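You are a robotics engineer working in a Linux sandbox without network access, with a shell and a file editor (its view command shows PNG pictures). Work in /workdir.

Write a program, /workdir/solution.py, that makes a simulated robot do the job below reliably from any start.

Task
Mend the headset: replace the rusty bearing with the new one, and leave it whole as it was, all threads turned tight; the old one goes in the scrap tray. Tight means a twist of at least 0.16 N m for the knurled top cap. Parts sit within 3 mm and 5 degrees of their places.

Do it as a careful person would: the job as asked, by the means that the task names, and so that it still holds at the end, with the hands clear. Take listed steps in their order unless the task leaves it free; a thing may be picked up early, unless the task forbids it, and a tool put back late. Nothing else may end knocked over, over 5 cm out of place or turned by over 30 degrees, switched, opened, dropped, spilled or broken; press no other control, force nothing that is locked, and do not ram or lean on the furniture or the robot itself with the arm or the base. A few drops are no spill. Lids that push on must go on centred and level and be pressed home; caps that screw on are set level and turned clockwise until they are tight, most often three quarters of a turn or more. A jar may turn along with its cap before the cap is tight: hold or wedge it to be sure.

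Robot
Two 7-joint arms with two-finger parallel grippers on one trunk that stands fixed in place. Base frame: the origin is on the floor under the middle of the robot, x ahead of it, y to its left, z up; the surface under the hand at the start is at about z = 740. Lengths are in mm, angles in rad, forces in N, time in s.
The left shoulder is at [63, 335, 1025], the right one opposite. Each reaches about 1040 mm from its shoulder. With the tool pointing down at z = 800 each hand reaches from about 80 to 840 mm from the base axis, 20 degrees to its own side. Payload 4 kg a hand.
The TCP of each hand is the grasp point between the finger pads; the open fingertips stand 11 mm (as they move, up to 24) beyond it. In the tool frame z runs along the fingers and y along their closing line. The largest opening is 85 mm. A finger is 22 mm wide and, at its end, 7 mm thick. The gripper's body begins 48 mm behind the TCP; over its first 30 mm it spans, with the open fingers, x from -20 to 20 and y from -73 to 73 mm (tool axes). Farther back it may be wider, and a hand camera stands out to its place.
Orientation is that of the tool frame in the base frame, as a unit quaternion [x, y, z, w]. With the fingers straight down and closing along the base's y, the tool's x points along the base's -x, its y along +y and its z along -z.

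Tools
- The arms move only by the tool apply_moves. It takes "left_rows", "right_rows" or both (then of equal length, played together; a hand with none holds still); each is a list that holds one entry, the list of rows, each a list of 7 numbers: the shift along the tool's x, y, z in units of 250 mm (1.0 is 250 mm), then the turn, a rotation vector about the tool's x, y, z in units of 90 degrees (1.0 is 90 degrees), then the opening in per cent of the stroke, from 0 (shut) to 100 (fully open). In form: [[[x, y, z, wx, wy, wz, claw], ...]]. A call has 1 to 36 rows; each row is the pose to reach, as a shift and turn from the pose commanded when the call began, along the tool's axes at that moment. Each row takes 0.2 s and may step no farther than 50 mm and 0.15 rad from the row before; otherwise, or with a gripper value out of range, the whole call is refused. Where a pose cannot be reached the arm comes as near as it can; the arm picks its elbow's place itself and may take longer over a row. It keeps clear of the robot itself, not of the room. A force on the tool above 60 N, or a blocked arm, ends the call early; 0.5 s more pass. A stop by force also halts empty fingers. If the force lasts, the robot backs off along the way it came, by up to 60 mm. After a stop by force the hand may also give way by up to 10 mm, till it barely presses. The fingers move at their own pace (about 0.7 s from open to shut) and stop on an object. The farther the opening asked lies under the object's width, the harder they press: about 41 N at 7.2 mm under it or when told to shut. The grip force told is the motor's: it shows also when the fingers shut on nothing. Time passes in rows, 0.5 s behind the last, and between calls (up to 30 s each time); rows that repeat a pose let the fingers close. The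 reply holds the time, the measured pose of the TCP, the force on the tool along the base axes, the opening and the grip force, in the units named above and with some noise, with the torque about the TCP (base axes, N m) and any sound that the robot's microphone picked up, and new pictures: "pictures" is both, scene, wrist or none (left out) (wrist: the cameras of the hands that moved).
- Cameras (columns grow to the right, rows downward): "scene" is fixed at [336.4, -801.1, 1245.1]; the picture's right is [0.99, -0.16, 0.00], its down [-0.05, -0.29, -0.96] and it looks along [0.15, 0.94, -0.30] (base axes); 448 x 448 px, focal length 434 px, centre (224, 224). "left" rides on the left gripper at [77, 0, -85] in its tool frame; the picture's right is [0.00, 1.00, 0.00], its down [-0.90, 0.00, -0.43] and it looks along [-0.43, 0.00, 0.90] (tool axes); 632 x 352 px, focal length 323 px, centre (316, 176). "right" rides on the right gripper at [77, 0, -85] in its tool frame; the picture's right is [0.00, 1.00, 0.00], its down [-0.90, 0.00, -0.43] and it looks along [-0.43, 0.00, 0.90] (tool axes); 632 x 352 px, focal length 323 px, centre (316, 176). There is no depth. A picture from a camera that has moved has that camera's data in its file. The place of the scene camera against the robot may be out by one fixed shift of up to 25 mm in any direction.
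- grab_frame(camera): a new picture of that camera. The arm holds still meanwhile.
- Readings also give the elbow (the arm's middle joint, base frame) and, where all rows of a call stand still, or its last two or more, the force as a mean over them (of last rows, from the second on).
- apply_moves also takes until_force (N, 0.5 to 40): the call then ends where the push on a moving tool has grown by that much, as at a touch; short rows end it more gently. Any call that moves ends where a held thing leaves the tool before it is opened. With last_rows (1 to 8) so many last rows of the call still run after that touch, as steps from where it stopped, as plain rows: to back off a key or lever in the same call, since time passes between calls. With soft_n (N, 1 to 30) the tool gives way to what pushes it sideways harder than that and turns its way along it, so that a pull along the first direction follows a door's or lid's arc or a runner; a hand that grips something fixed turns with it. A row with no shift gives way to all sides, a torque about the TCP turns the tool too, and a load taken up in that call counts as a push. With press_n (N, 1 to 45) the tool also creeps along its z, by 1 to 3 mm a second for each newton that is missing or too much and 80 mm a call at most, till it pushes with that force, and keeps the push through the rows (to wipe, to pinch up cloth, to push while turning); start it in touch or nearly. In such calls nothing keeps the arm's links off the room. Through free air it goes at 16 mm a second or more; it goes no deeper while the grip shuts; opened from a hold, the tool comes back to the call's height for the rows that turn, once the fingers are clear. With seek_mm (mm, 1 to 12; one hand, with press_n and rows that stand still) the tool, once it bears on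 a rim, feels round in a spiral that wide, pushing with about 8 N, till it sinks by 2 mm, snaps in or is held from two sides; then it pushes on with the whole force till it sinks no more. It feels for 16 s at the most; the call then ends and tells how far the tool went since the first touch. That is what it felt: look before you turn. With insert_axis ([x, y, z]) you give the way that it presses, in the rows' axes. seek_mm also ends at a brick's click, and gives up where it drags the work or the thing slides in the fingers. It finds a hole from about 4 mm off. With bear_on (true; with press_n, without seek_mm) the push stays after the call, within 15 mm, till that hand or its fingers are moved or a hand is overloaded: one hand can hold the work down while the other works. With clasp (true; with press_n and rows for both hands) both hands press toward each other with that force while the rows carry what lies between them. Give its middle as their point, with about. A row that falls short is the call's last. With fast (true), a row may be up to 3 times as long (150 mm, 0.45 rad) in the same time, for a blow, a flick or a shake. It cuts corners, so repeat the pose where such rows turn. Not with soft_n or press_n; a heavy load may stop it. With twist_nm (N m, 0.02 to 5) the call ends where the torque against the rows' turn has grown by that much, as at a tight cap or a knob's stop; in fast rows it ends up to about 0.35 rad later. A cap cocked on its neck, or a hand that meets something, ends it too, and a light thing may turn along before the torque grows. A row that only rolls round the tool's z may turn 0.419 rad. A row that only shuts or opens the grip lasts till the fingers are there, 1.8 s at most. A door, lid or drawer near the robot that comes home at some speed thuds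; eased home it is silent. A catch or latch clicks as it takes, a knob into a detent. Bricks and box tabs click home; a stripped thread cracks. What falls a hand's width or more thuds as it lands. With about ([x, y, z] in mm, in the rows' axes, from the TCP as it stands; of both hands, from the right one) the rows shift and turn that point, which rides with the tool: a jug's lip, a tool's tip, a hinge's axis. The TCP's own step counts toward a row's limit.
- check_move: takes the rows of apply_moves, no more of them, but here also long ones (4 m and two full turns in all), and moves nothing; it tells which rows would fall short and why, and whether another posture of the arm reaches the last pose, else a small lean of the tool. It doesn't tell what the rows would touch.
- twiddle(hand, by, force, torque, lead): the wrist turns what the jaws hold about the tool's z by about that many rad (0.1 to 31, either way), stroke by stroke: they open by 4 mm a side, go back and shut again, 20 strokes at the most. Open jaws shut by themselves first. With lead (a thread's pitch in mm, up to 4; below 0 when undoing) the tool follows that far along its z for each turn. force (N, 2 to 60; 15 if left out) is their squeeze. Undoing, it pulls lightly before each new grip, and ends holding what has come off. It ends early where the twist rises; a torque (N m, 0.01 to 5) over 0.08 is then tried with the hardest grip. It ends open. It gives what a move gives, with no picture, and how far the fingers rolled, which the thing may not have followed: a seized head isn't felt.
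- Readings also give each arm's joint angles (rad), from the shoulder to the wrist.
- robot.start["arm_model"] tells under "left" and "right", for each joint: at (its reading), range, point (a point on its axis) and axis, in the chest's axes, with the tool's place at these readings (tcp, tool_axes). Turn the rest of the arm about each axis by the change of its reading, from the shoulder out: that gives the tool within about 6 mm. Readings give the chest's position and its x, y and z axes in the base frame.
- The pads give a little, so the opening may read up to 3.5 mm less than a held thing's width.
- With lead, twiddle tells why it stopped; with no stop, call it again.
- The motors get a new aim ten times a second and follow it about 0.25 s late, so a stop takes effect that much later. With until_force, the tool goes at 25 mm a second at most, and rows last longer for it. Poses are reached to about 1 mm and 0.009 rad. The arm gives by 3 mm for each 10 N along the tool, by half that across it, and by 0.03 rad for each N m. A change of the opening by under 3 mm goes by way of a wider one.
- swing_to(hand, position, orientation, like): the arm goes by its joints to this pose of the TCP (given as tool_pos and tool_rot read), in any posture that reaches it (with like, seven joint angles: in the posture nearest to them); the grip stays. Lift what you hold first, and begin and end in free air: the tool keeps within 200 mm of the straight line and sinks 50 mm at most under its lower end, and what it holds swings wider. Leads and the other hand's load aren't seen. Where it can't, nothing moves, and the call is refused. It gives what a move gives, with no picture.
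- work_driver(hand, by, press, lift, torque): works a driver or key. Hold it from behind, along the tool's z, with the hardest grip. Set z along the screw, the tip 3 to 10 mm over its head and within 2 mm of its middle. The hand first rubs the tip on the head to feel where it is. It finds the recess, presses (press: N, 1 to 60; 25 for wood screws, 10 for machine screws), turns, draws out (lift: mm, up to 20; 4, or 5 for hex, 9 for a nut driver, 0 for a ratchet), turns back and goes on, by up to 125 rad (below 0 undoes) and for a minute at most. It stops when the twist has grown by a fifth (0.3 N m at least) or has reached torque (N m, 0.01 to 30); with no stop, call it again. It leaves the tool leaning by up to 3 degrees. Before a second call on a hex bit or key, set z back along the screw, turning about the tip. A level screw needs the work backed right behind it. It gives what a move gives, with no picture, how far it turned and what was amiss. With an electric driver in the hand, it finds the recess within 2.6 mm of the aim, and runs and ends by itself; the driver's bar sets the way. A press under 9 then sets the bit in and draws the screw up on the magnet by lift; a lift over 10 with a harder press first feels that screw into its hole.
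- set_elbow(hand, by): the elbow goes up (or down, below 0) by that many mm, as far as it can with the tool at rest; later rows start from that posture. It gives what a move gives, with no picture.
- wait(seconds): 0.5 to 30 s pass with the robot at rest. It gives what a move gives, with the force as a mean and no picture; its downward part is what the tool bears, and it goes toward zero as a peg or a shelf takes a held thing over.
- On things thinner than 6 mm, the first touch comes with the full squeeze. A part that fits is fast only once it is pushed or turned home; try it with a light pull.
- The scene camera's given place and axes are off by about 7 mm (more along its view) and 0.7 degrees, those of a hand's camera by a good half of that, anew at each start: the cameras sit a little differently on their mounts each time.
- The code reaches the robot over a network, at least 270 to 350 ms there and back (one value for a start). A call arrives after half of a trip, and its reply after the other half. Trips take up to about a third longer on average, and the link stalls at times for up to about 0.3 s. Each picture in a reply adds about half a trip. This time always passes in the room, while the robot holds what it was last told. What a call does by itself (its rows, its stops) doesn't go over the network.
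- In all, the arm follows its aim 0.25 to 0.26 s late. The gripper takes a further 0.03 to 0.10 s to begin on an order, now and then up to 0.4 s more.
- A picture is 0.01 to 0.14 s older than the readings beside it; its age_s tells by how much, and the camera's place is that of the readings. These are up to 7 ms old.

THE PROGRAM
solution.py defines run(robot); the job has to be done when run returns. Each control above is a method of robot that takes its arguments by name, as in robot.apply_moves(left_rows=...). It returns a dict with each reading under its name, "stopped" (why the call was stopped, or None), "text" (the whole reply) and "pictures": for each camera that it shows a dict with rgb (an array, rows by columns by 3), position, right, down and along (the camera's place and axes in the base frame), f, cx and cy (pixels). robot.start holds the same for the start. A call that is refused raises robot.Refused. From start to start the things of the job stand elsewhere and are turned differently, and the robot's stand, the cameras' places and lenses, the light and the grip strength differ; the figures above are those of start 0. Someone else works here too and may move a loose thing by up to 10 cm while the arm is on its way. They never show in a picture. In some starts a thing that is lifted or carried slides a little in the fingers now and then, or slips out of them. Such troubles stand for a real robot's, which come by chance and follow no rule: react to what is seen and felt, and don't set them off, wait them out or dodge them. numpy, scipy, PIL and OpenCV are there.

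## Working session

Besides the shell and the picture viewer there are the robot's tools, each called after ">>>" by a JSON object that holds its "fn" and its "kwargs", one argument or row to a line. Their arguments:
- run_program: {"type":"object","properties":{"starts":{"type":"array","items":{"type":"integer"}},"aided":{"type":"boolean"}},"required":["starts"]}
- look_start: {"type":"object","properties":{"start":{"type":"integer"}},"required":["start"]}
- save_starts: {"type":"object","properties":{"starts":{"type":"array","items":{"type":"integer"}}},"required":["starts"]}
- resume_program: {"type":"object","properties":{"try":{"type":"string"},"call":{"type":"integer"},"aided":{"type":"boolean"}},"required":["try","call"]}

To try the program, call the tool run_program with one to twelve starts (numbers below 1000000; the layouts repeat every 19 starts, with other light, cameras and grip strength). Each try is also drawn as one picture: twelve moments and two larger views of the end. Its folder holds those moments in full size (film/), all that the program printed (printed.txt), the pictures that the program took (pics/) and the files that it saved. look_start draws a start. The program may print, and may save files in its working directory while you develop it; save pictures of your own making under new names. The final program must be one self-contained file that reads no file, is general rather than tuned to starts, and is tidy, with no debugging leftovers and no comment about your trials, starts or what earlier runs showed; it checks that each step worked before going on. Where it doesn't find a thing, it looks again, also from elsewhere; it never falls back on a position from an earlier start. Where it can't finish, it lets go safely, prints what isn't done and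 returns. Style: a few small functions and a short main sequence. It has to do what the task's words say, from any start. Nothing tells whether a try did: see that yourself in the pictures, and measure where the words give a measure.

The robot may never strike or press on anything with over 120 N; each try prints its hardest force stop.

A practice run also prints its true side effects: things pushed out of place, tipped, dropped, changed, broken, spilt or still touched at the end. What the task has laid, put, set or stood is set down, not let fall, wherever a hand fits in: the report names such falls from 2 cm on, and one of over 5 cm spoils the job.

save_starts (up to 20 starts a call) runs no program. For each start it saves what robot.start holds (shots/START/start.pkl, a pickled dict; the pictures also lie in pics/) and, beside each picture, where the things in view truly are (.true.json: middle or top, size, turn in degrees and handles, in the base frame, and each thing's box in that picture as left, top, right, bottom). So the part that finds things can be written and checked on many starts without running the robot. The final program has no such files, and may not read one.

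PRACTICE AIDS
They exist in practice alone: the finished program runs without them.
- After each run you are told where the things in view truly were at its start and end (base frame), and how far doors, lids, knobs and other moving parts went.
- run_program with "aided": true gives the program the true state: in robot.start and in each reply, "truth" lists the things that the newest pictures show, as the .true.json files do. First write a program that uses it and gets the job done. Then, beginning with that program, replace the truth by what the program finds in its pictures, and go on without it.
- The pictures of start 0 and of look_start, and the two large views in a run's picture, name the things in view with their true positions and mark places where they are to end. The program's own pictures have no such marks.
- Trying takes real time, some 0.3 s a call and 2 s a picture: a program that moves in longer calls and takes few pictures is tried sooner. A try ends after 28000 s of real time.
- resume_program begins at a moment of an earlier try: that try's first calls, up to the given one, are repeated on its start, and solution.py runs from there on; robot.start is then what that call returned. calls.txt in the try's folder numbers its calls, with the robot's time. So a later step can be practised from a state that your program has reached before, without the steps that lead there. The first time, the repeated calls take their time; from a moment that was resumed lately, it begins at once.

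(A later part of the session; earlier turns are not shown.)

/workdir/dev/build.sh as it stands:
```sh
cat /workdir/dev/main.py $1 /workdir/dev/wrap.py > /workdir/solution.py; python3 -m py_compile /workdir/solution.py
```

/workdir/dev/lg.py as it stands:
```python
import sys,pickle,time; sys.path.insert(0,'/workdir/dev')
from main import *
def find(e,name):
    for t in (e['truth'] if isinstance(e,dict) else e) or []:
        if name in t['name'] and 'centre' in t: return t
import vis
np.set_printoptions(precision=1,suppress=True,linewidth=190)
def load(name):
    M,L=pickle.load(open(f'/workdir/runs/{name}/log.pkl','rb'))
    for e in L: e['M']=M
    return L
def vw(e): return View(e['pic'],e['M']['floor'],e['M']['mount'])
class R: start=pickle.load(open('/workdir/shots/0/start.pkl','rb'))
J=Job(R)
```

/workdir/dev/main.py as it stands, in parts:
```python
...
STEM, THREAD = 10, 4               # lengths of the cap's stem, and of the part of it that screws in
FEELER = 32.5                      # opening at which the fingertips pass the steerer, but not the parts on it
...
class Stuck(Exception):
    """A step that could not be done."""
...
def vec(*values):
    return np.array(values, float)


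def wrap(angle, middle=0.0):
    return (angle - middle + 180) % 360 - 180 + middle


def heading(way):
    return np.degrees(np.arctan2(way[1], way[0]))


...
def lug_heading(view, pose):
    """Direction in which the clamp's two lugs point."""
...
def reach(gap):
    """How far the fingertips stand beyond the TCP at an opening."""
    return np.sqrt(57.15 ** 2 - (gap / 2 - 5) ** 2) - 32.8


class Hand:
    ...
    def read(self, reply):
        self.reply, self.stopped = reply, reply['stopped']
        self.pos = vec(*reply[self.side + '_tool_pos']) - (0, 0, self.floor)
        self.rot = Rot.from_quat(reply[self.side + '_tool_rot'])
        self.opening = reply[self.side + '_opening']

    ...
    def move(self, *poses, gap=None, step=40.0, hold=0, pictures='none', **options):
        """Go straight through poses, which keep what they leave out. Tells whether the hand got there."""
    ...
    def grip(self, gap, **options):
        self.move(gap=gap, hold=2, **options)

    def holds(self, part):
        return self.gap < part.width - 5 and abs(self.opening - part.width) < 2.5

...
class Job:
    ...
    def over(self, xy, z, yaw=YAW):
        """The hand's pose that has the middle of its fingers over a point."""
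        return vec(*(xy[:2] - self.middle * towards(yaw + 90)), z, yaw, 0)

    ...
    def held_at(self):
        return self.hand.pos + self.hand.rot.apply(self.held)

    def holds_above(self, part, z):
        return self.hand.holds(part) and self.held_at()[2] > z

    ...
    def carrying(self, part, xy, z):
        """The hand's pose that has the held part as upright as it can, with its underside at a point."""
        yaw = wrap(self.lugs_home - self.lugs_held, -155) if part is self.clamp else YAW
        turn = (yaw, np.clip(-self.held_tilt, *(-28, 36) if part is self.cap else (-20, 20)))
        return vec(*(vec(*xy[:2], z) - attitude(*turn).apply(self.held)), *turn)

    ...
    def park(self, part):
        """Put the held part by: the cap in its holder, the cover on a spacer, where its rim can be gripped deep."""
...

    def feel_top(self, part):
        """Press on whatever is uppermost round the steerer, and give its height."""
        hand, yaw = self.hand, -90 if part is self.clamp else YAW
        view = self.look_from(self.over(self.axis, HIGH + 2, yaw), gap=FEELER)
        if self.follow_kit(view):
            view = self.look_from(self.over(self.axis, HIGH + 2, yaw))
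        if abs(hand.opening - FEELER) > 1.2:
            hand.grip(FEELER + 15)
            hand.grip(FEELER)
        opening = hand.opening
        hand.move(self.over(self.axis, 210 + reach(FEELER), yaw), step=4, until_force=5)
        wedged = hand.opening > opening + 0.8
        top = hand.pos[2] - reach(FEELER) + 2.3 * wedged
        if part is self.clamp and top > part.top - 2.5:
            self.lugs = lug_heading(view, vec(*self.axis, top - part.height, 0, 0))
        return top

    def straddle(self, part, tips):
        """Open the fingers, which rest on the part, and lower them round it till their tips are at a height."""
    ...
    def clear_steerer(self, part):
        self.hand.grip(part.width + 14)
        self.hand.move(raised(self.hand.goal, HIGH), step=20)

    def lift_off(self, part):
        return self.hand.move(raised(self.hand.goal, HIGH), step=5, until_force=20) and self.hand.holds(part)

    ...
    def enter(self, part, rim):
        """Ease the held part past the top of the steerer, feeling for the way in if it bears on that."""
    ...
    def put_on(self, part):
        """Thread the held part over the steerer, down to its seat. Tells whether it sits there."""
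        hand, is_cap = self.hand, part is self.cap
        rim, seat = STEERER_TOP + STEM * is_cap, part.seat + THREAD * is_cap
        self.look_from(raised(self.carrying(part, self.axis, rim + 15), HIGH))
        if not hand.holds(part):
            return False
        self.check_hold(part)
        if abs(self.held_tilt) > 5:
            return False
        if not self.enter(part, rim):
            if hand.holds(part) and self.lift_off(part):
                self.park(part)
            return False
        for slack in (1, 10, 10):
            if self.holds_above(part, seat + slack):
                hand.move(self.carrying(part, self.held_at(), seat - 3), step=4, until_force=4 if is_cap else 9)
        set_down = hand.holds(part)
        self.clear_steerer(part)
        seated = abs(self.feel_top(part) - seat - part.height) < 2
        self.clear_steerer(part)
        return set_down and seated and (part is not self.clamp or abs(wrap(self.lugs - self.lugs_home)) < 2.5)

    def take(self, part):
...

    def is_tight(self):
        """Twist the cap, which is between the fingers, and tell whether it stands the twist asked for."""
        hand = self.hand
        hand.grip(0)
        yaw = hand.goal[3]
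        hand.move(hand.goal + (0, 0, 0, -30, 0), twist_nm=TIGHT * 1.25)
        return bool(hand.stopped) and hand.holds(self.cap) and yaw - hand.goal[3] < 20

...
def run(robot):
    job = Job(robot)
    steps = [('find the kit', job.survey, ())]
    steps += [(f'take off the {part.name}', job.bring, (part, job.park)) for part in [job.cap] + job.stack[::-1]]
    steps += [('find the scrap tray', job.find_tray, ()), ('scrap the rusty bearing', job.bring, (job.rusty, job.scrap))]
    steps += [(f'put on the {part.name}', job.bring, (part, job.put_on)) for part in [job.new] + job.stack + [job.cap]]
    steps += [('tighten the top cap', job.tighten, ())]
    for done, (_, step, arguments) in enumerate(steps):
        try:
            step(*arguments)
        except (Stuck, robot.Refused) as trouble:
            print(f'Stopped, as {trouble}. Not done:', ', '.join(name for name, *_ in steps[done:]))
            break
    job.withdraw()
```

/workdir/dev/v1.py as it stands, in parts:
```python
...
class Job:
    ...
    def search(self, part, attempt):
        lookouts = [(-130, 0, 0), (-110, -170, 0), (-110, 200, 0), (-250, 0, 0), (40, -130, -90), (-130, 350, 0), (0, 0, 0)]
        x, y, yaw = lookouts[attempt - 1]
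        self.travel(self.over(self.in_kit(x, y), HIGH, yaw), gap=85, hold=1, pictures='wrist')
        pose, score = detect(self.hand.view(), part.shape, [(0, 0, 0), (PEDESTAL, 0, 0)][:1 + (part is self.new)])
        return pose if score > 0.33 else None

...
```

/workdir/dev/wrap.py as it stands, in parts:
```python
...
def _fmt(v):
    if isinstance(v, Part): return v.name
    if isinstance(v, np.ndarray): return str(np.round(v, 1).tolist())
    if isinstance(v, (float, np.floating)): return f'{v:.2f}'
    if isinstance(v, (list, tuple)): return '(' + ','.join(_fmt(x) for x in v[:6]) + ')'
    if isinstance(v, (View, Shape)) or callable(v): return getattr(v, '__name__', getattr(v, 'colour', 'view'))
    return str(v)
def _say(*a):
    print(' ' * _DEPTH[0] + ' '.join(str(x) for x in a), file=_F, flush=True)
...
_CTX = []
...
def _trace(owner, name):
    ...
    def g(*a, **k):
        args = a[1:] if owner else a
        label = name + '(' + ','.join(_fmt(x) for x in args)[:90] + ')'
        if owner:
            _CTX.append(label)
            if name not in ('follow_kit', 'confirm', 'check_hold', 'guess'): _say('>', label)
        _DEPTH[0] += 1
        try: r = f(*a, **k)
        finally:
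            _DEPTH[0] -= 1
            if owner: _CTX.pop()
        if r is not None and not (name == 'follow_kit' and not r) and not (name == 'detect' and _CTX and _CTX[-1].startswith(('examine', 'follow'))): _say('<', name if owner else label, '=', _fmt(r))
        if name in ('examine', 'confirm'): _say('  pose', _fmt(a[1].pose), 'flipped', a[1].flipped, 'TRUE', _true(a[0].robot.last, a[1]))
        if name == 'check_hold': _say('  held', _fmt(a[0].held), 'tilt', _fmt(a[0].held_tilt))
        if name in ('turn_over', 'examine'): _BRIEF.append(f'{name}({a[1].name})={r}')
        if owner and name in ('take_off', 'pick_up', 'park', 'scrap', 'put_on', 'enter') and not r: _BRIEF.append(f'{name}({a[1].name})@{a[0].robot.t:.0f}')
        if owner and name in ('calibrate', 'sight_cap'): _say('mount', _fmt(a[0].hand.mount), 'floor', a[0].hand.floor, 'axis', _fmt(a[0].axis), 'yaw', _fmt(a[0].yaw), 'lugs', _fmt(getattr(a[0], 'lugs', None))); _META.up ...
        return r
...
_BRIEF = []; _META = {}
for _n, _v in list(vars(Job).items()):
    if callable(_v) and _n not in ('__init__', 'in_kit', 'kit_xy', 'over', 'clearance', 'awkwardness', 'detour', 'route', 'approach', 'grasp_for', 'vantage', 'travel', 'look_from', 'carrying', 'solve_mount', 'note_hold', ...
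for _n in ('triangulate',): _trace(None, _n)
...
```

```bash
cd /workdir && cat > dev/t1.py <<'E'
from lg import *
import re,glob
for d in sorted(glob.glob('/workdir/runs/035*')+glob.glob('/workdir/runs/032*')):
    n=d.split('/')[-1]; L=load(n); ax=L[0]['M']['axis']; out=[]
    for i,e in enumerate(L):
        c=' '.join(e['ctx'])
        yaw=heading(Rot.from_quat(e['rot']).as_matrix()[:,1])-90
        if 'sight_cap' in c and abs(wrap(yaw+90))<5: out.append(('home',round(lug_heading(vw(e),vec(*ax,256,0,0)),1)))
        elif 'feel_top(clamp' in c: out.append(('on' if 'put_on' in c else 'f',round(lug_heading(vw(e),vec(*ax,256,0,0)),1)))
        elif 'feel_top(top cap' in c: out.append(('cap',round(lug_heading(vw(e),vec(*ax,256,0,0)),1)))
    print(n,' '.join(f'{a}:{b}' for a,b in out))
E
python3 dev/t1.py
```

```text
032_start101 home:90.9 cap:87.7 f:89.6 on:88.7 cap:88.1 cap:88.4 cap:88.2 cap:88.3 cap:87.9
032_start102 home:90.0 cap:88.8 f:90.4 on:87.9 cap:87.1 cap:86.2 cap:86.3 cap:85.8 cap:85.5
032_start103 home:90.3 cap:89.3 f:90.0 on:87.7 on:88.4 on:89.6 cap:87.4 cap:88.2 cap:86.9 cap:86.7 cap:86.6
032_start104 home:90.5 cap:88.3 f:90.1 on:90.2 cap:88.5 cap:88.9 cap:88.4 cap:89.2 cap:88.6
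032_start105 home:90.6 cap:88.0 f:90.4 on:91.1 cap:88.5 cap:89.0 cap:88.7 cap:88.8 cap:88.6
032_start106 home:90.5 cap:88.6 f:90.8 on:90.3 cap:87.6 cap:87.1 cap:88.0 cap:87.9 cap:87.3
032_start107 home:90.6 cap:88.6 f:91.0 on:91.4 cap:88.7 cap:88.9
032_start108 home:91.0 cap:87.6 f:89.7 on:89.8 cap:88.1 cap:87.3 cap:87.5 cap:87.9 cap:87.4
032_start109 home:90.7 cap:88.6 f:90.8 on:89.6 cap:88.0 cap:88.0 cap:88.1 cap:87.1 cap:87.8
032_start110 home:90.2 cap:88.5 f:90.1
032_start111 home:89.6 home:89.9 cap:88.8 f:90.1 on:88.1 cap:86.6 cap:86.3 cap:85.9 cap:87.6 cap:88.0
032_start112 home:90.6 cap:88.4 f:89.9
035_start110 home:89.7 cap:88.2 f:90.1 on:87.9 cap:85.3 cap:85.6 cap:85.0 cap:84.9 cap:85.0
035_start113 home:90.9 cap:87.7 f:90.3 on:90.4 cap:87.9 cap:88.1 cap:88.5 cap:88.9 cap:89.0
035_start114 home:90.2 cap:88.5 f:90.2 on:91.7 cap:89.4 cap:89.4 cap:89.7 cap:90.0 cap:88.8 cap:89.3
035_start115 home:89.6 cap:88.1 f:90.8 on:90.2 cap:87.5 cap:87.4 cap:87.2 cap:87.3 cap:86.1
035_start116 home:90.6 cap:88.8 f:91.0 on:0.0 on:90.0 cap:87.6 cap:88.1 cap:87.9 cap:87.6 cap:87.1
035_start117 home:90.6 cap:88.1 f:90.2 on:92.3 cap:90.0 cap:89.7 cap:88.5 cap:88.5 cap:88.7
035_start119 home:90.8 cap:88.9 f:89.8 on:88.6 cap:87.0 cap:86.9 cap:86.9 cap:87.1 cap:86.8
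035_start121 home:90.4 cap:87.1 f:91.6 on:90.5 cap:89.7 cap:88.9 cap:90.2 cap:90.2 cap:89.8
035_start126 home:90.4 cap:88.6 f:89.8 on:89.6 cap:86.9 cap:86.4 cap:87.0 cap:87.2 cap:86.7
035_start129 home:89.5 cap:88.2 f:89.5 on:88.9 cap:87.3 cap:87.3 cap:87.5 cap:87.2 cap:87.1
035_start131 home:90.1 cap:89.6 f:90.7 on:90.8 cap:89.2 cap:88.7 cap:88.7 cap:88.8 cap:89.6
035_start148 home:90.5 cap:88.1 f:89.3 on:90.4 cap:88.7 cap:88.1 cap:88.6 cap:88.6 cap:88.2
```

```bash
cd /workdir && grep -n "> put_on(dust cover" -A12 runs/035_start119/trace.txt | sed 's/j1 [-0-9.]*//' | cut -c1-150; grep -n "> put_on(dust cover" -A8 runs/028_start39/trace.txt runs/029_start35/trace.txt | cut -c5-150; echo; grep -h "> put_on(dust cover" -A7 runs/035*/trace.txt runs/032*/trace.txt | grep "held\|until_f" | sed 's/j1 [-0-9.]*//' | awk '/held/{printf "\n%s %s %s %s %s | ",$2,$3,$4,$5,$6} /until_f/{printf "%s%s%s F%s op%s %s | ",$4,$5,$6,$10,$12,$NF}'
```

```text
362: > put_on(dust cover)
363-  #192 t650.6    [652.8, -140.1, 318.3] [-20.2, 0.0] F 0.4  op 45.6    PIC51
364-    held [0.8, -0.2, 16.5] tilt 0.00
365-  > enter(dust cover,276)
366-   #193 t657.0   until_f=4 [651.9, -140.9, 287.3] [-20.2, 0.0] F 1.1  op 45.6  row 13 : TOUCH  
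367-  < enter = True
368-  #194 t658.7   until_f=9 [651.7, -140.6, 285.8] [-20.1, -0.3] F 2.1  op 45.6  row 4 : TOUCH  
369-  #195 t660.4   until_f=9 [651.9, -139.9, 283.6] [-20.1, 0.1] F 3.8  op 45.6  row 4 : TOUCH  
370-  #196 t662.2   until_f=9 [652.8, -140.0, 282.6] [-20.2, -0.3] F 2.0  op 45.6  row 4 : TOUCH  
371-  #197 t663.6    [652.1, -140.9, 282.5] [-20.1, -0.2] F 0.9  op 58.5    
372-  #198 t665.1    [652.9, -139.6, 320.3] [-20.1, -0.2] F 1.1  op 58.5    
373-  > feel_top(dust cover)
374-   #199 t666.5    [652.2, -139.1, 322.2] [-19.7, 0.3] F 0.7  op 32.5    PIC52
--
393: > put_on(dust cover)
394-  #211 t687.1    [651.6, -139.1, 319.9] [-20.1, 0.1] F 1.0  op 45.5    PIC54
395-    held [-0.8, -0.3, 15.7] tilt -18.25
396- < put_on = False
397- > park(dust cover)
398-  > set_down(dust cover,[472.0, 44.5, 0.0, 0.0, 0.0],6)
399-   #212 t694.4    [476.7, 44.0, 38.7] [-19.9, 17.9] F 0.8  op 45.5    PIC55
400-     held [-1.5, -0.3, 15.7] tilt -18.25
401-   #213 t699.2   until_f=3 [475.7, 41.8, 24.2] [-19.9, 17.9] F 1.0  op 45.5  row 7 : TOUCH  
402-   #214 t700.7    [476.1, 42.3, 24.2] [-19.9, 18.3] F 0.6  op 56.4    
403-   #215 t702.2    [476.2, 41.2, 75.3] [-19.9, 17.9] F 1.5  op 56.4    PIC56
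404-   < confirm = True
405-     pose [473.1, 43.8, 6.0, 0.0, 0.0] flipped False TRUE None
--
423: > put_on(dust cover)
424-  #225 t721.3    [652.1, -139.6, 319.2] [-19.9, 0.1] F 1.2  op 45.0    PIC58
425-    held [-1.3, -0.2, 16.6] tilt 0.00
426-  > enter(dust cover,276)
427-   #226 t728.1   until_f=4 [651.2, -139.0, 286.3] [-19.9, 0.0] F 2.8  op 45.0    
428-  < enter = True
429-  #227 t731.4   until_f=9 [651.6, -139.3, 241.2] [-19.9, 0.1] F 5.2  op 45.0    
430-  #228 t733.4    [651.1, -139.1, 236.8] [-19.9, 0.2] F 0.6  op 59.3    
431-  #229 t735.2    [649.5, -138.4, 319.7] [-19.9, 0.1] F 1.3  op 59.3    
432-  > feel_top(dust cover)
433-   #230 t736.5    [651.4, -138.5, 321.3] [-19.9, 0.1] F 0.8  op 31.9    PIC59
434-   #231 t741.5   until_f=5 [652.0, -140.1, 259.2] [-19.9, -0.1] F 1.3  op 31.9  row 19 : TOUCH  
435-  < feel_top = 235.88
/028_start39/trace.txt:299: > put_on(dust cover)
/028_start39/trace.txt-300-  #156 t568.0    [552.5, -139.6, 319.2] [-20.1, 0.2] F 0.5  op 45.9   PIC40
/028_start39/trace.txt-301-    held [1.7, -1.2, 14.9] tilt 0.00
/028_start39/trace.txt-302-  > enter(dust cover,276)
/028_start39/trace.txt-303-   #157 t574.6   until_f=4 [552.9, -140.5, 281.1] [-20.1, 0.2] F 1.8  op 45.9   
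/028_start39/trace.txt-304-  < enter = True
/028_start39/trace.txt-305-  #158 t576.1   until_f=9 [552.9, -140.8, 278.9] [-20.1, 0.2] F 3.1  op 45.9 row 3 : TOUCH  
/028_start39/trace.txt-306-  #159 t577.6   until_f=9 [552.9, -140.8, 278.5] [-20.1, 0.2] F 3.1  op 45.9 row 3 : TOUCH  
/028_start39/trace.txt-307-  #160 t579.2   until_f=9 [553.4, -141.1, 277.1] [-20.1, 0.0] F 3.4  op 45.9 row 3 : TOUCH  

/029_start35/trace.txt:325: > put_on(dust cover)
/029_start35/trace.txt-326-  #165 t580.0    [502.1, 6.8, 320.0] [-20.2, -0.2] F 1.2  op 45.3   PIC44
/029_start35/trace.txt-327-    held [-1.1, -0.9, 16.6] tilt 0.00
/029_start35/trace.txt-328-  > enter(dust cover,276)
/029_start35/trace.txt-329-   #166 t587.4   until_f=4 [498.6, 11.4, 286.4] [-20.2, -0.2] F 0.6  op 45.3 row 13 : TOUCH  
/029_start35/trace.txt-330-  < enter = True
/029_start35/trace.txt-331-  #167 t589.0   until_f=9 [499.5, 10.6, 284.2] [-20.1, -0.5] F 1.5  op 45.3 row 4 : TOUCH  
/029_start35/trace.txt-332-  #168 t590.5   until_f=9 [499.0, 10.7, 284.6] [-20.1, -0.2] F 1.1  op 45.3 row 3 : TOUCH  
/029_start35/trace.txt-333-  #169 t592.0   until_f=9 [499.9, 10.6, 283.7] [-20.0, -0.5] F 2.2  op 45.3 row 3 : TOUCH  

/029_start35/trace.txt:353: > put_on(dust cover)
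/029_start35/trace.txt-354-  #181 t612.1    [500.0, 10.3, 320.3] [-20.0, 0.1] F 0.5  op 45.1   PIC47
/029_start35/trace.txt-355-    held [-0.9, -1.0, 17.8] tilt -17.12
/029_start35/trace.txt-356-  > enter(dust cover,276)
/029_start35/trace.txt-357-   #182 t619.2   until_f=4 [504.9, 9.0, 283.8] [-19.6, 17.0] F 2.5  op 45.1   
/029_start35/trace.txt-358-  < enter = True
/029_start35/trace.txt-359-  #183 t622.4   until_f=9 [505.0, 9.1, 243.0] [-20.2, 17.0] F 6.8  op 45.1   
/029_start35/trace.txt-360-  #184 t623.8    [506.2, 8.5, 236.9] [-20.1, 17.0] F 0.4  op 58.6   
/029_start35/trace.txt-361-  #185 t625.7    [504.0, 8.4, 317.7] [-20.1, 17.0] F 0.8  op 58.6   


[-0.1, 1.1, 16.7] tilt 0.00 | [551.2,-189.5,284.2] F2.6 op45.7 45.7 | [551.0,-189.7,241.6] F7.7 op45.7 45.7 | 
[0.1, -0.4, 16.4] tilt 0.00 | [602.6,-89.6,285.7] F0.9 op45.6 TOUCH | [602.5,-89.6,241.3] F4.2 op45.6 45.6 | 
[-0.2, -0.7, 16.4] tilt 0.00 | [600.6,-89.1,282.8] F0.6 op45.5 45.5 | [600.9,-89.0,241.4] F5.6 op45.5 45.5 | 
[0.3, -0.7, 17.1] tilt 0.00 | [550.4,-139.0,283.5] F0.5 op45.1 45.1 | [550.7,-139.1,241.7] F3.6 op44.9 44.9 | 
[0.1, -1.0, 17.2] tilt 0.00 | [551.1,-89.6,286.6] F0.6 op45.6 TOUCH | [551.1,-90.2,241.9] F5.6 op45.6 45.6 | 
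[0.0, 0.7, 17.5] tilt 0.00 | [650.0,-88.7,287.2] F2.5 op45.3 45.3 | [650.3,-89.2,282.7] F2.3 op45.3 TOUCH | [650.4,-89.2,281.9] F1.4 op45.4 TOUCH | 
[0.1, 0.9, 16.0] tilt -17.00 | 
[0.8, 0.6, 16.0] tilt -17.00 | 
[0.4, 1.1, 15.4] tilt 8.50 | 
[0.2, 0.6, 15.4] tilt 8.50 | 
[0.5, 1.1, 17.2] tilt 0.00 | [651.3,-89.0,283.3] F3.4 op44.4 44.4 | [650.7,-88.9,242.2] F3.9 op44.4 44.4 | 
[0.8, -0.2, 16.5] tilt 0.00 | [651.9,-140.9,287.3] F1.1 op45.6 TOUCH | [651.7,-140.6,285.8] F2.1 op45.6 TOUCH | [651.9,-139.9,283.6] F3.8 op45.6 TOUCH | 
[-0.8, -0.3, 15.7] tilt -18.25 | 
[-1.5, -0.3, 15.7] tilt -18.25 | 
[-1.3, -0.2, 16.6] tilt 0.00 | [651.2,-139.0,286.3] F2.8 op45.0 45.0 | [651.6,-139.3,241.2] F5.2 op45.0 45.0 | 
[0.6, 0.0, 16.8] tilt 0.00 | [650.4,-89.4,286.1] F3.1 op45.5 45.5 | [650.3,-89.4,241.8] F4.0 op45.5 45.5 | 
[-1.0, 0.9, 21.9] tilt 0.00 | [649.5,-89.4,291.5] F4.3 op45.7 45.7 | [649.5,-89.3,246.6] F6.1 op45.7 45.7 | 
[-0.4, -1.1, 16.7] tilt 0.00 | [551.3,-190.0,282.5] F1.4 op45.7 45.7 | [551.5,-189.9,241.8] F6.0 op45.7 45.7 | 
[-0.0, -0.1, 16.9] tilt 0.00 | [652.3,-89.6,283.3] F0.6 op45.2 45.2 | [652.3,-89.9,242.1] F4.2 op45.2 45.2 | 
[0.7, -0.7, 17.3] tilt 0.00 | [551.1,-189.2,284.5] F0.9 op45.7 45.7 | [551.4,-189.3,241.9] F4.8 op45.7 45.7 | 
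[0.4, -0.6, 17.3] tilt 0.00 | [501.4,-39.4,284.3] F0.5 op45.4 45.4 | [501.6,-39.2,241.9] F6.2 op45.4 45.4 | 
[-0.1, -0.5, 22.2] tilt 0.00 | [650.8,-89.6,289.2] F0.9 op45.5 45.5 | [651.0,-89.5,247.0] F5.0 op45.5 45.5 | 
[0.7, 0.4, 17.1] tilt 0.00 | [501.5,-39.1,286.7] F3.7 op45.7 45.7 | [501.4,-39.3,241.7] F5.1 op45.7 45.7 | 
[-0.1, -1.2, 17.0] tilt 0.00 | [501.2,-39.9,286.0] F2.7 op45.7 45.7 | [501.4,-40.3,240.8] F4.3 op45.7 45.7 | 
[0.3, 0.4, 16.7] tilt 0.00 | [502.1,10.6,283.5] F1.0 op45.6 45.6 | [501.9,10.3,241.9] F5.6 op45.6 45.6 | 
[-0.4, -1.4, 16.4] tilt 0.00 | [501.3,-40.0,286.3] F0.4 op45.6 TOUCH | [501.2,-39.4,240.9] F7.9 op45.6 45.6 | 
[0.9, 0.2, 16.7] tilt 0.00 | [651.6,-88.8,286.7] F3.4 op45.7 45.7 | [651.7,-89.5,241.5] F6.2 op45.7 45.7 | 
[0.9, 1.7, 16.6] tilt 0.00 | [602.6,-90.0,282.8] F1.5 op45.7 45.7 | [602.4,-89.9,241.2] F5.3 op45.7 45.7 | 
[0.9, -0.3, 15.9] tilt 0.00 | [602.2,-39.9,286.8] F0.9 op45.7 TOUCH | [602.4,-39.9,286.8] F3.7 op45.7 TOUCH | 
t548.1 press_n=8 seek_mm=4 [599.6, -40.3, | 
[1.3, 0.7, 17.2] tilt 0.00 | [502.1,10.0,286.0] F1.0 op45.6 TOUCH | [502.3,10.3,242.0] F5.5 op45.6 45.6 | 
```

```bash
cd /workdir && cat > dev/t2.py <<'E'
import re,glob
W={'top cap':36,'clamp':38.5,'orange spacer':35.5,'gold spacer':35.5,'dust cover':44.5,'compression ring':35.5,'rusty bearing':40,'new bearing':40}
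n=0
for f in sorted(glob.glob('/workdir/runs/02[3-9]*/trace.txt')+glob.glob('/workdir/runs/03*/trace.txt')):
    T=open(f).read().split('\n'); n+=1; part=None; prev=None; ctx=''
    for l in T:
        m=re.match(r'> bring\(([^,]*),(\w+)',l)
        if m: part=m.group(1); ph=m.group(2); prev=None
        if re.match(r'\s*> ',l): ctx=l.strip()[2:14]
        m=re.search(r'#\d+ t([\d.]+) +(?!L).*?(\[[^\]]*\]) .* op ([\d.]+)',l)
        if m and part:
            op=float(m.group(3))
            if prev is not None and abs(prev-W[part])<2 and op<W[part]-6.5 and abs(op-32.5)>1: print(f.split('/')[-2],part,ph,ctx,m.group(1),m.group(2),op,'left' if 'left the' in l else '')
            prev=op
print(n)
E
python3 dev/t2.py
```

```text
024_start0 compression ring park straddle(com 392.1 [602.6, -90.2, 315.3] 25.2 left
027_start2 new bearing park examine(new  796.5 [300.0, -88.2, 40.0] 30.4 left
028_start35 rusty bearing scrap set_down(rus 442.5 [354.6, 9.5, 228.4] 29.6 left
028_start59 top cap park set_down(top 246.2 [445.5, -218.8, 60.6] 26.5 left
029_start35 rusty bearing scrap set_down(rus 429.2 [350.2, 58.4, 69.4] 30.4 left
032_start106 rusty bearing scrap set_down(rus 447.1 [323.2, 284.2, 40.2] 30.1 left
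032_start107 top cap put_on put_on(top c 713.2 [504.2, -87.6, 267.0] 25.8 left
032_start111 rusty bearing scrap set_down(rus 454.1 [390.2, 11.5, 319.9] 30.5 left
032_start112 rusty bearing scrap straddle(rus 428.4 [652.3, -90.9, 272.2] 29.6 left
035_start113 rusty bearing scrap set_down(rus 446.1 [456.9, -89.9, 100.1] 30.7 left
035_start114 top cap put_on put_on(top c 684.8 [456.1, -87.4, 156.7] 25.8 left
035_start116 orange spacer put_on locate(orang 633.2 [372.9, 28.6, 74.8] 25.9 
035_start116 clamp put_on locate(clamp 712.4 [400.7, -301.1, 73.3] 27.9 
035_start119 rusty bearing scrap straddle(rus 446.9 [650.6, -140.0, 305.5] 29.9 left
41
```

```bash
cd /workdir && python3 - <<'E'
s=open('dev/main.py').read()
def rep(a,b):
    global s
    assert s.count(a)==1,(a,s.count(a))
    s=s.replace(a,b)
rep("""        opening = hand.opening
        hand.move(self.over(self.axis, 210 + reach(FEELER), yaw), step=4, until_force=5)
        wedged = hand.opening > opening + 0.8
        top = hand.pos[2] - reach(FEELER) + 2.3 * wedged
        if part is self.clamp and top > part.top - 2.5:
""","""        top = self.probe(yaw)
        if top > part.top + 2 + THREAD * (part is self.cap):  # a finger may only have grazed the steerer
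            hand.move(self.over(self.axis, hand.goal[2] + 4, yaw))
            top = self.probe(yaw)
        if part is self.clamp and top > part.top - 2.5:
""")
rep("""        if abs(hand.opening - FEELER) > 1.2:
            hand.grip(FEELER + 15)
            hand.grip(FEELER)
""","")
rep('''    def feel_top(self, part):
''','''    def probe(self, yaw):
        """Lower the fingertips along the steerer till they touch, and give the height of what they are on."""
        hand = self.hand
        if abs(hand.opening - FEELER) > 1.2:
            hand.grip(FEELER + 15)
            hand.grip(FEELER)
        opening = hand.opening
        hand.move(self.over(self.axis, 210 + reach(FEELER), yaw), step=4, until_force=5)
        wedged = hand.opening > opening + 0.8
        return hand.pos[2] - reach(FEELER) + 2.3 * wedged

    def feel_top(self, part):
''')
rep("""        if not self.enter(part, rim):
            if hand.holds(part) and self.lift_off(part):
                self.park(part)
            return False
        for slack in (1, 10, 10):
            if self.holds_above(part, seat + slack):
                hand.move(self.carrying(part, self.held_at(), seat - 3), step=4, until_force=4 if is_cap else 9)
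""","""        entered = self.enter(part, rim)
        for slack in (1, 10, 10):
            if entered and self.holds_above(part, seat + slack):
                hand.move(self.carrying(part, self.held_at(), seat - 3), step=4, until_force=4 if is_cap else 9)
        if not entered or self.holds_above(part, seat + 10):
            if hand.holds(part) and self.lift_off(part):
                self.park(part)
            return False
""")
rep("""        return set_down and seated and (part is not self.clamp or abs(wrap(self.lugs - self.lugs_home)) < 2.5)
""","""        return set_down and seated
""")
rep('''    def is_tight(self):
''','''    def square_clamp(self):
        """Turn the clamp on the steerer till its lugs point as they did at first."""
        hand, clamp = self.hand, self.clamp
        for allowed in (1.5, 1.5, 2, 2.5, 3, 3.5):
            if abs(wrap(self.lugs_home - self.lugs)) < allowed:
                return
            self.feel_top(clamp)
            self.straddle(clamp, clamp.seat + 5)
            hand.grip(clamp.width - 10)
            hand.move(hand.goal + (0, 0, 0, wrap(self.lugs_home - self.lugs), 0), hold=1)
            self.clear_steerer(clamp)
            self.note_lugs()
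        raise Stuck('the clamp could not be turned into line')

    def is_tight(self):
''')
open('dev/main.py','w').write(s)
E
grep -n "self.lugs" dev/main.py | cut -c1-160
```

```text
435:        self.lugs = self.lugs_home = 90.0  # where the clamp's lugs point, and where they did at first
436:        self.lugs_held = 180.0         # the same against the hand's yaw
582:                self.lugs = self.lugs_home = lug_heading(views[1], vec(*self.axis, self.clamp.seat, 0, 0))
610:            self.lugs = lug_heading(view, pose)
691:            self.lugs_held = self.lugs - hand.goal[3]
725:            self.lugs_held = lug_heading(view, pose) - hand.goal[3]
729:        yaw = wrap(self.lugs_home - self.lugs_held, -155) if part is self.clamp else YAW
761:        yaws = self.lugs + vec(180, 0) if part is self.clamp else np.r_[across, YAW - 45 * np.arange(7)]
874:            self.lugs = lug_heading(view, vec(*self.axis, top - part.height, 0, 0))
880:        yaw = wrap(self.lugs + 180, -160) if part is self.clamp else YAW
980:            if abs(wrap(self.lugs_home - self.lugs)) < allowed:
985:            hand.move(hand.goal + (0, 0, 0, wrap(self.lugs_home - self.lugs), 0), hold=1)
```

```bash
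cd /workdir && python3 - <<'E'
s=open('dev/main.py').read()
def rep(a,b):
    global s
    assert s.count(a)==1,(a,s.count(a))
    s=s.replace(a,b)
i=s.index("        for allowed in (1.5, 1.5"); j=s.index("        raise Stuck('the clamp could not be turned")
s=s[:i]+"""        for allowed in (1.5, 1.5, 2, 2.5, 3, 3.5):
            self.feel_top(clamp)
            error = wrap(self.lugs_home - self.lugs)
            if abs(error) > allowed:
                self.straddle(clamp, clamp.seat + 5)
                hand.grip(clamp.width - 10)
                hand.move(hand.goal + (0, 0, 0, error, 0), hold=1)
            self.clear_steerer(clamp)
            if abs(error) <= allowed:
                return
"""+s[j:]
rep("""for part in [job.new] + job.stack + [job.cap]]
    steps += [('tighten the top cap', job.tighten, ())]
""","""for part in [job.new] + job.stack]
    steps += [('square the clamp', job.square_clamp, ()), ('put on the top cap', job.bring, (job.cap, job.put_on)),
              ('tighten the top cap', job.tighten, ())]
""")
open('dev/main.py','w').write(s)
w=open('dev/wrap.py').read()
w=w.replace("""        if name == 'check_hold':""","""        if name == 'feel_top' and a[1].name == 'clamp': _say('  lugs', _fmt(a[0].lugs), 'home', _fmt(a[0].lugs_home))
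        if name == 'straddle' and _CTX and _CTX[-1].startswith('square'): _BRIEF.append(f'square({a[0].lugs_home - a[0].lugs:.1f})')
        if name == 'check_hold':""")
w=w.replace("'take', 'stow_helper',","'take', 'probe', 'stow_helper',")
open('dev/wrap.py','w').write(w)
E
sh dev/build.sh; cp dev/main.py dev/v7.py; python3 -m pyflakes dev/main.py 2>/dev/null
```

```text
(no output)
```

>>> {"fn": "run_program", "kwargs": {
  "starts": [118,120,122,123,124,125,127,128,130,136,138,140]
}}

```text
start 118: the program ran to its end; ended at 1024 s after 328 calls; force stops 0; side effects: none; picture: runs/036_start118/film.png
truly, at the start (base frame, mm): new bearing middle [416.0, -170.0, 765.0], turned -90.0 degrees; black dust cover middle [601.0, -40.0, 982.0], turned -90.0 degrees; gold steerer spacer middle [601.0, -40.0, 993.0], turned -90.0 degrees; orange steerer spacer middle [601.0, -40.0, 1003.0], turned -90.0 degrees; teal collar clamp middle [601.0, -33.0, 1019.0], turned -90.0 degrees; knurled top cap middle [601.0, -40.0, 1031.0], turned -90.0 degrees; rusty bearing middle [601.0, -40.0, 972.0], turned -90.0 degrees; scrap tray top [431.0, 300.0, 756.0], turned 90.0 degrees
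truly, at the end (base frame, mm): new bearing middle [601.0, -39.0, 972.0], turned -87.0 degrees; black dust cover middle [601.0, -40.0, 982.0], turned -80.0 degrees; gold steerer spacer middle [601.0, -40.0, 993.0], turned -88.0 degrees; orange steerer spacer middle [601.0, -39.0, 1003.0], turned -90.0 degrees; teal collar clamp middle [601.0, -33.0, 1019.0], turned -93.0 degrees; knurled top cap middle [601.0, -40.0, 1031.0], turned -90.0 degrees; rusty bearing middle [423.0, 286.0, 759.0], turned -90.0 degrees; scrap tray top [431.0, 300.0, 756.0], turned 90.0 degrees; purple scooter frame middle [601.0, 263.0, 890.0], turned -90.0 degrees
t 1023.4 retries: examine(new bearing)=True put_on(compression ring)@538 put_on(dust cover)@627 put_on(dust cover)@646

start 120: the program ran to its end; ended at 925 s after 285 calls; force stops 0; side effects: none; picture: runs/036_start120/film.png
truly, at the start (base frame, mm): new bearing middle [316.0, -170.0, 765.0], turned -90.0 degrees; black dust cover middle [501.0, -40.0, 982.0], turned -90.0 degrees; gold steerer spacer middle [501.0, -40.0, 993.0], turned -90.0 degrees; orange steerer spacer middle [501.0, -40.0, 1003.0], turned -90.0 degrees; teal collar clamp middle [501.0, -33.0, 1019.0], turned -90.0 degrees; knurled top cap middle [501.0, -40.0, 1031.0], turned -90.0 degrees; rusty bearing middle [501.0, -40.0, 972.0], turned -90.0 degrees; scrap tray top [331.0, 300.0, 756.0], turned 90.0 degrees; purple scooter frame middle [501.0, 263.0, 890.0], turned -90.0 degrees; headset kit board middle [416.0, 130.0, 800.0], turned -90.0 degrees; scrap tray middle [331.0, 300.0, 764.0], turned -90.0 degrees
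truly, at the end (base frame, mm): new bearing middle [501.0, -40.0, 972.0], turned -88.0 degrees; black dust cover middle [501.0, -40.0, 982.0], turned -87.0 degrees; gold steerer spacer middle [501.0, -40.0, 993.0], turned -87.0 degrees; orange steerer spacer middle [501.0, -39.0, 1003.0], turned -89.0 degrees; teal collar clamp middle [501.0, -33.0, 1019.0], turned -91.0 degrees; knurled top cap middle [501.0, -40.0, 1031.0], turned -88.0 degrees; rusty bearing middle [326.0, 285.0, 759.0], turned -88.0 degrees; scrap tray top [331.0, 300.0, 756.0], turned 90.0 degrees; purple scooter frame middle [501.0, 263.0, 890.0], turned -90.0 degrees
t 925.0 retries: examine(new bearing)=True

start 122: the program ran to its end; ended at 875 s after 271 calls; force stops 0; side effects: none; picture: runs/036_start122/film.png
truly, at the start (base frame, mm): new bearing middle [316.0, -170.0, 765.0], turned -90.0 degrees; black dust cover middle [501.0, -40.0, 982.0], turned -90.0 degrees; gold steerer spacer middle [501.0, -40.0, 993.0], turned -90.0 degrees; orange steerer spacer middle [501.0, -40.0, 1003.0], turned -90.0 degrees; teal collar clamp middle [501.0, -33.0, 1019.0], turned -90.0 degrees; knurled top cap middle [501.0, -40.0, 1031.0], turned -90.0 degrees; rusty bearing middle [501.0, -40.0, 972.0], turned -90.0 degrees; scrap tray top [331.0, 300.0, 756.0], turned 90.0 degrees; purple scooter frame middle [501.0, 263.0, 890.0], turned -90.0 degrees; headset kit board middle [416.0, 130.0, 800.0], turned -90.0 degrees; scrap tray middle [331.0, 300.0, 764.0], turned -90.0 degrees
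truly, at the end (base frame, mm): new bearing middle [501.0, -39.0, 972.0], turned -87.0 degrees; black dust cover middle [501.0, -39.0, 982.0], turned -89.0 degrees; gold steerer spacer middle [501.0, -39.0, 993.0], turned -89.0 degrees; orange steerer spacer middle [501.0, -40.0, 1003.0], turned -89.0 degrees; teal collar clamp middle [501.0, -34.0, 1019.0], turned -91.0 degrees; knurled top cap middle [501.0, -40.0, 1031.0], turned -89.0 degrees; rusty bearing middle [327.0, 283.0, 759.0], turned -90.0 degrees; scrap tray top [331.0, 300.0, 756.0], turned 90.0 degrees; purple scooter frame middle [501.0, 263.0, 890.0], turned -90.0 degrees
t 874.5 retries: examine(new bearing)=True

start 123: the program ran to its end; ended at 902 s after 279 calls; force stops 0; side effects: none; picture: runs/036_start123/film.png
truly, at the start (base frame, mm): new bearing middle [316.0, -170.0, 765.0], turned -90.0 degrees; black dust cover middle [501.0, -40.0, 982.0], turned -90.0 degrees; gold steerer spacer middle [501.0, -40.0, 993.0], turned -90.0 degrees; orange steerer spacer middle [501.0, -40.0, 1003.0], turned -90.0 degrees; teal collar clamp middle [501.0, -33.0, 1019.0], turned -90.0 degrees; knurled top cap middle [501.0, -40.0, 1031.0], turned -90.0 degrees; rusty bearing middle [501.0, -40.0, 972.0], turned -90.0 degrees; scrap tray top [331.0, 300.0, 756.0], turned 90.0 degrees; purple scooter frame middle [501.0, 263.0, 890.0], turned -90.0 degrees; headset kit board middle [416.0, 130.0, 800.0], turned -90.0 degrees
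truly, at the end (base frame, mm): new bearing middle [501.0, -40.0, 972.0], turned -88.0 degrees; black dust cover middle [501.0, -39.0, 982.0], turned -88.0 degrees; gold steerer spacer middle [501.0, -39.0, 993.0], turned -87.0 degrees; orange steerer spacer middle [501.0, -40.0, 1003.0], turned -90.0 degrees; teal collar clamp middle [501.0, -33.0, 1019.0], turned -91.0 degrees; knurled top cap middle [501.0, -40.0, 1031.0], turned -87.0 degrees; rusty bearing middle [326.0, 287.0, 759.0], turned -89.0 degrees; scrap tray top [331.0, 300.0, 756.0], turned 90.0 degrees; purple scooter frame middle [501.0, 263.0, 890.0], turned -90.0 degrees
t 901.4 retries: examine(new bearing)=True square(-2.0)

start 124: the program ran to its end; ended at 909 s after 272 calls; force stops 0; side effects: none; picture: runs/036_start124/film.png
truly, at the start (base frame, mm): new bearing middle [316.0, -120.0, 765.0], turned -90.0 degrees; black dust cover middle [501.0, 10.0, 982.0], turned -90.0 degrees; gold steerer spacer middle [501.0, 10.0, 993.0], turned -90.0 degrees; orange steerer spacer middle [501.0, 10.0, 1003.0], turned -90.0 degrees; teal collar clamp middle [501.0, 17.0, 1019.0], turned -90.0 degrees; knurled top cap middle [501.0, 10.0, 1031.0], turned -90.0 degrees; rusty bearing middle [501.0, 10.0, 972.0], turned -90.0 degrees; scrap tray top [331.0, 350.0, 756.0], turned 90.0 degrees; purple scooter frame middle [501.0, 313.0, 890.0], turned -90.0 degrees
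truly, at the end (base frame, mm): new bearing middle [500.0, 10.0, 972.0], turned -89.0 degrees; black dust cover middle [501.0, 10.0, 982.0], turned -86.0 degrees; gold steerer spacer middle [501.0, 11.0, 993.0], turned -89.0 degrees; orange steerer spacer middle [500.0, 10.0, 1003.0], turned -89.0 degrees; teal collar clamp middle [501.0, 17.0, 1019.0], turned -91.0 degrees; knurled top cap middle [501.0, 10.0, 1031.0], turned -89.0 degrees; rusty bearing middle [327.0, 333.0, 759.0], turned -89.0 degrees; scrap tray top [331.0, 350.0, 756.0], turned 90.0 degrees; purple scooter frame middle [501.0, 313.0, 890.0], turned -90.0 degrees
t 908.6 retries: examine(new bearing)=True

start 125: the program ran to its end; ended at 881 s after 267 calls; force stops 0; side effects: none; picture: runs/036_start125/film.png
truly, at the start (base frame, mm): new bearing middle [316.0, -170.0, 765.0], turned -90.0 degrees; black dust cover middle [501.0, -40.0, 982.0], turned -90.0 degrees; gold steerer spacer middle [501.0, -40.0, 993.0], turned -90.0 degrees; orange steerer spacer middle [501.0, -40.0, 1003.0], turned -90.0 degrees; teal collar clamp middle [501.0, -33.0, 1019.0], turned -90.0 degrees; knurled top cap middle [501.0, -40.0, 1031.0], turned -90.0 degrees; rusty bearing middle [501.0, -40.0, 972.0], turned -90.0 degrees; scrap tray top [331.0, 300.0, 756.0], turned 90.0 degrees; purple scooter frame middle [501.0, 263.0, 890.0], turned -90.0 degrees; headset kit board middle [416.0, 130.0, 800.0], turned -90.0 degrees; scrap tray middle [331.0, 300.0, 764.0], turned -90.0 degrees
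truly, at the end (base frame, mm): new bearing middle [501.0, -40.0, 972.0], turned -88.0 degrees; black dust cover middle [501.0, -39.0, 982.0], turned -88.0 degrees; gold steerer spacer middle [501.0, -39.0, 993.0], turned -88.0 degrees; orange steerer spacer middle [501.0, -39.0, 1003.0], turned -88.0 degrees; teal collar clamp middle [501.0, -33.0, 1019.0], turned -89.0 degrees; knurled top cap middle [501.0, -40.0, 1031.0], turned -90.0 degrees; rusty bearing middle [327.0, 284.0, 759.0], turned -90.0 degrees; scrap tray top [331.0, 300.0, 756.0], turned 90.0 degrees; purple scooter frame middle [501.0, 263.0, 890.0], turned -90.0 degrees
t 881.4 retries: examine(new bearing)=True

start 127: the program ran to its end; ended at 924 s after 291 calls; force stops 0; side effects: none; picture: runs/036_start127/film.png
truly, at the start (base frame, mm): new bearing middle [416.0, -220.0, 765.0], turned -90.0 degrees; black dust cover middle [601.0, -90.0, 982.0], turned -90.0 degrees; gold steerer spacer middle [601.0, -90.0, 993.0], turned -90.0 degrees; orange steerer spacer middle [601.0, -90.0, 1003.0], turned -90.0 degrees; teal collar clamp middle [601.0, -83.0, 1019.0], turned -90.0 degrees; knurled top cap middle [601.0, -90.0, 1031.0], turned -90.0 degrees; rusty bearing middle [601.0, -90.0, 972.0], turned -90.0 degrees; scrap tray top [431.0, 250.0, 756.0], turned 90.0 degrees; purple scooter frame middle [601.0, 213.0, 890.0], turned -90.0 degrees
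truly, at the end (base frame, mm): new bearing middle [601.0, -89.0, 972.0], turned -88.0 degrees; black dust cover middle [601.0, -90.0, 982.0], turned -89.0 degrees; gold steerer spacer middle [601.0, -90.0, 993.0], turned -80.0 degrees; orange steerer spacer middle [600.0, -90.0, 1003.0], turned -87.0 degrees; teal collar clamp middle [601.0, -83.0, 1019.0], turned -91.0 degrees; knurled top cap middle [601.0, -90.0, 1031.0], turned -91.0 degrees; rusty bearing middle [423.0, 236.0, 759.0], turned -88.0 degrees; scrap tray top [431.0, 250.0, 756.0], turned 90.0 degrees; purple scooter frame middle [601.0, 213.0, 890.0], turned -90.0 degrees
t 923.8 retries: examine(new bearing)=True take_off(gold spacer)@327

start 128: the program ran to its end; ended at 878 s after 198 calls; force stops 0; side effects: none; picture: runs/036_start128/film.png
truly, at the start (base frame, mm): new bearing middle [416.0, -170.0, 765.0], turned -90.0 degrees; black dust cover middle [601.0, -40.0, 982.0], turned -90.0 degrees; gold steerer spacer middle [601.0, -40.0, 993.0], turned -90.0 degrees; orange steerer spacer middle [601.0, -40.0, 1003.0], turned -90.0 degrees; teal collar clamp middle [601.0, -33.0, 1019.0], turned -90.0 degrees; knurled top cap middle [601.0, -40.0, 1031.0], turned -90.0 degrees; rusty bearing middle [601.0, -40.0, 972.0], turned -90.0 degrees; scrap tray top [431.0, 300.0, 756.0], turned 90.0 degrees; purple scooter frame middle [601.0, 263.0, 890.0], turned -90.0 degrees
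truly, at the end (base frame, mm): new bearing middle [601.0, -39.0, 972.0], turned -88.0 degrees; black dust cover middle [421.0, 145.0, 763.0], turned -89.0 degrees; gold steerer spacer middle [421.0, 146.0, 757.0], turned -90.0 degrees; orange steerer spacer middle [421.0, 80.0, 757.0], turned -90.0 degrees; teal collar clamp middle [451.0, -244.0, 763.0], turned -90.0 degrees; knurled top cap middle [497.0, -171.0, 766.0], turned -93.0 degrees; rusty bearing middle [424.0, 285.0, 759.0], turned -89.0 degrees; scrap tray top [431.0, 300.0, 756.0], turned 90.0 degrees; purple scooter frame middle [601.0, 263.0, 890.0], turned -90.0 degrees
Stopped, as the compression ring is not to be seen. Not done: put on the compression ring, put on the dust cover, put on the gold spacer, put on the orange spacer, put on the clamp, square the clamp, put on the top cap, tighten the top cap
t 877.8 retries: examine(new bearing)=True put_on(compression ring)@542 take_off(compression ring)@561 pick_up(compression ring)@664 pick_up(compression ring)@768

start 130: the program ran to its end; ended at 915 s after 275 calls; force stops 0; side effects: none; picture: runs/036_start130/film.png
truly, at the start (base frame, mm): new bearing middle [316.0, -120.0, 765.0], turned -90.0 degrees; black dust cover middle [501.0, 10.0, 982.0], turned -90.0 degrees; gold steerer spacer middle [501.0, 10.0, 993.0], turned -90.0 degrees; orange steerer spacer middle [501.0, 10.0, 1003.0], turned -90.0 degrees; teal collar clamp middle [501.0, 17.0, 1019.0], turned -90.0 degrees; knurled top cap middle [501.0, 10.0, 1031.0], turned -90.0 degrees; rusty bearing middle [501.0, 10.0, 972.0], turned -90.0 degrees; scrap tray top [331.0, 350.0, 756.0], turned 90.0 degrees; purple scooter frame middle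 [501.0, 313.0, 890.0], turned -90.0 degrees; headset kit board middle [416.0, 180.0, 800.0], turned -90.0 degrees
truly, at the end (base frame, mm): new bearing middle [501.0, 10.0, 972.0], turned -87.0 degrees; black dust cover middle [501.0, 10.0, 982.0], turned -88.0 degrees; gold steerer spacer middle [501.0, 10.0, 993.0], turned -87.0 degrees; orange steerer spacer middle [501.0, 11.0, 1003.0], turned -87.0 degrees; teal collar clamp middle [501.0, 16.0, 1019.0], turned -90.0 degrees; knurled top cap middle [501.0, 10.0, 1031.0], turned -88.0 degrees; rusty bearing middle [325.0, 333.0, 759.0], turned -89.0 degrees; scrap tray top [331.0, 350.0, 756.0], turned 90.0 degrees; purple scooter frame middle [501.0, 313.0, 890.0], turned -90.0 degrees
t 914.5 retries: examine(new bearing)=True

start 136: the program ran to its end; ended at 939 s after 302 calls; force stops 0; side effects: none; picture: runs/036_start136/film.png
truly, at the start (base frame, mm): new bearing middle [466.0, -220.0, 765.0], turned -90.0 degrees; black dust cover middle [651.0, -90.0, 982.0], turned -90.0 degrees; gold steerer spacer middle [651.0, -90.0, 993.0], turned -90.0 degrees; orange steerer spacer middle [651.0, -90.0, 1003.0], turned -90.0 degrees; teal collar clamp middle [651.0, -83.0, 1019.0], turned -90.0 degrees; knurled top cap middle [651.0, -90.0, 1031.0], turned -90.0 degrees; rusty bearing middle [651.0, -90.0, 972.0], turned -90.0 degrees; scrap tray top [481.0, 250.0, 756.0], turned 90.0 degrees
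truly, at the end (base frame, mm): new bearing middle [651.0, -90.0, 972.0], turned -88.0 degrees; black dust cover middle [651.0, -90.0, 982.0], turned -44.0 degrees; gold steerer spacer middle [651.0, -90.0, 993.0], turned -87.0 degrees; orange steerer spacer middle [651.0, -90.0, 1003.0], turned -81.0 degrees; teal collar clamp middle [651.0, -83.0, 1019.0], turned -90.0 degrees; knurled top cap middle [651.0, -90.0, 1031.0], turned -88.0 degrees; rusty bearing middle [474.0, 236.0, 759.0], turned -89.0 degrees; scrap tray top [481.0, 250.0, 756.0], turned 90.0 degrees; purple scooter frame middle [651.0, 213.0, 890.0], turned -90.0 degrees
t 939.2 retries: examine(new bearing)=True examine(orange spacer)=False examine(orange spacer)=True square(1.5)

start 138: the program ran to its end; ended at 869 s after 258 calls; force stops 0; side effects: none; picture: runs/036_start138/film.png
truly, at the start (base frame, mm): new bearing middle [466.0, -270.0, 765.0], turned -90.0 degrees; black dust cover middle [651.0, -140.0, 982.0], turned -90.0 degrees; gold steerer spacer middle [651.0, -140.0, 993.0], turned -90.0 degrees; orange steerer spacer middle [651.0, -140.0, 1003.0], turned -90.0 degrees; teal collar clamp middle [651.0, -133.0, 1019.0], turned -90.0 degrees; knurled top cap middle [651.0, -140.0, 1031.0], turned -90.0 degrees; rusty bearing middle [651.0, -140.0, 972.0], turned -90.0 degrees; scrap tray top [481.0, 200.0, 756.0], turned 90.0 degrees; purple scooter frame middle [651.0, 163.0, 890.0], turned -90.0 degrees; scrap tray middle [481.0, 200.0, 764.0], turned -90.0 degrees
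truly, at the end (base frame, mm): new bearing middle [651.0, -140.0, 972.0], turned -88.0 degrees; black dust cover middle [651.0, -140.0, 982.0], turned -86.0 degrees; gold steerer spacer middle [651.0, -140.0, 993.0], turned -89.0 degrees; orange steerer spacer middle [651.0, -140.0, 1003.0], turned -89.0 degrees; teal collar clamp middle [651.0, -133.0, 1019.0], turned -91.0 degrees; knurled top cap middle [651.0, -140.0, 1031.0], turned -88.0 degrees; rusty bearing middle [471.0, 188.0, 759.0], turned -90.0 degrees; scrap tray top [481.0, 200.0, 756.0], turned 90.0 degrees; purple scooter frame middle [651.0, 163.0, 890.0], turned -90.0 degrees
t 868.5 retries: examine(new bearing)=True

start 140: the program ran to its end; ended at 940 s after 294 calls; force stops 0; side effects: none; picture: runs/036_start140/film.png
truly, at the start (base frame, mm): new bearing middle [466.0, -220.0, 765.0], turned -90.0 degrees; black dust cover middle [651.0, -90.0, 982.0], turned -90.0 degrees; gold steerer spacer middle [651.0, -90.0, 993.0], turned -90.0 degrees; orange steerer spacer middle [651.0, -90.0, 1003.0], turned -90.0 degrees; teal collar clamp middle [651.0, -83.0, 1019.0], turned -90.0 degrees; knurled top cap middle [651.0, -90.0, 1031.0], turned -90.0 degrees; rusty bearing middle [651.0, -90.0, 972.0], turned -90.0 degrees; scrap tray top [481.0, 250.0, 756.0], turned 90.0 degrees; purple scooter frame middle [651.0, 213.0, 890.0], turned -90.0 degrees
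truly, at the end (base frame, mm): new bearing middle [651.0, -89.0, 972.0], turned -86.0 degrees; black dust cover middle [651.0, -89.0, 982.0], turned -90.0 degrees; gold steerer spacer middle [651.0, -90.0, 993.0], turned -77.0 degrees; orange steerer spacer middle [651.0, -89.0, 1003.0], turned -80.0 degrees; teal collar clamp middle [651.0, -83.0, 1019.0], turned -89.0 degrees; knurled top cap middle [651.0, -90.0, 1031.0], turned -92.0 degrees; rusty bearing middle [472.0, 237.0, 759.0], turned 36.0 degrees; scrap tray top [481.0, 250.0, 756.0], turned 90.0 degrees; purple scooter frame middle [651.0, 213.0, 890.0], turned -90.0 degrees
t 939.4 retries: examine(new bearing)=True scrap(rusty bearing)@441 examine(rusty bearing)=True
```

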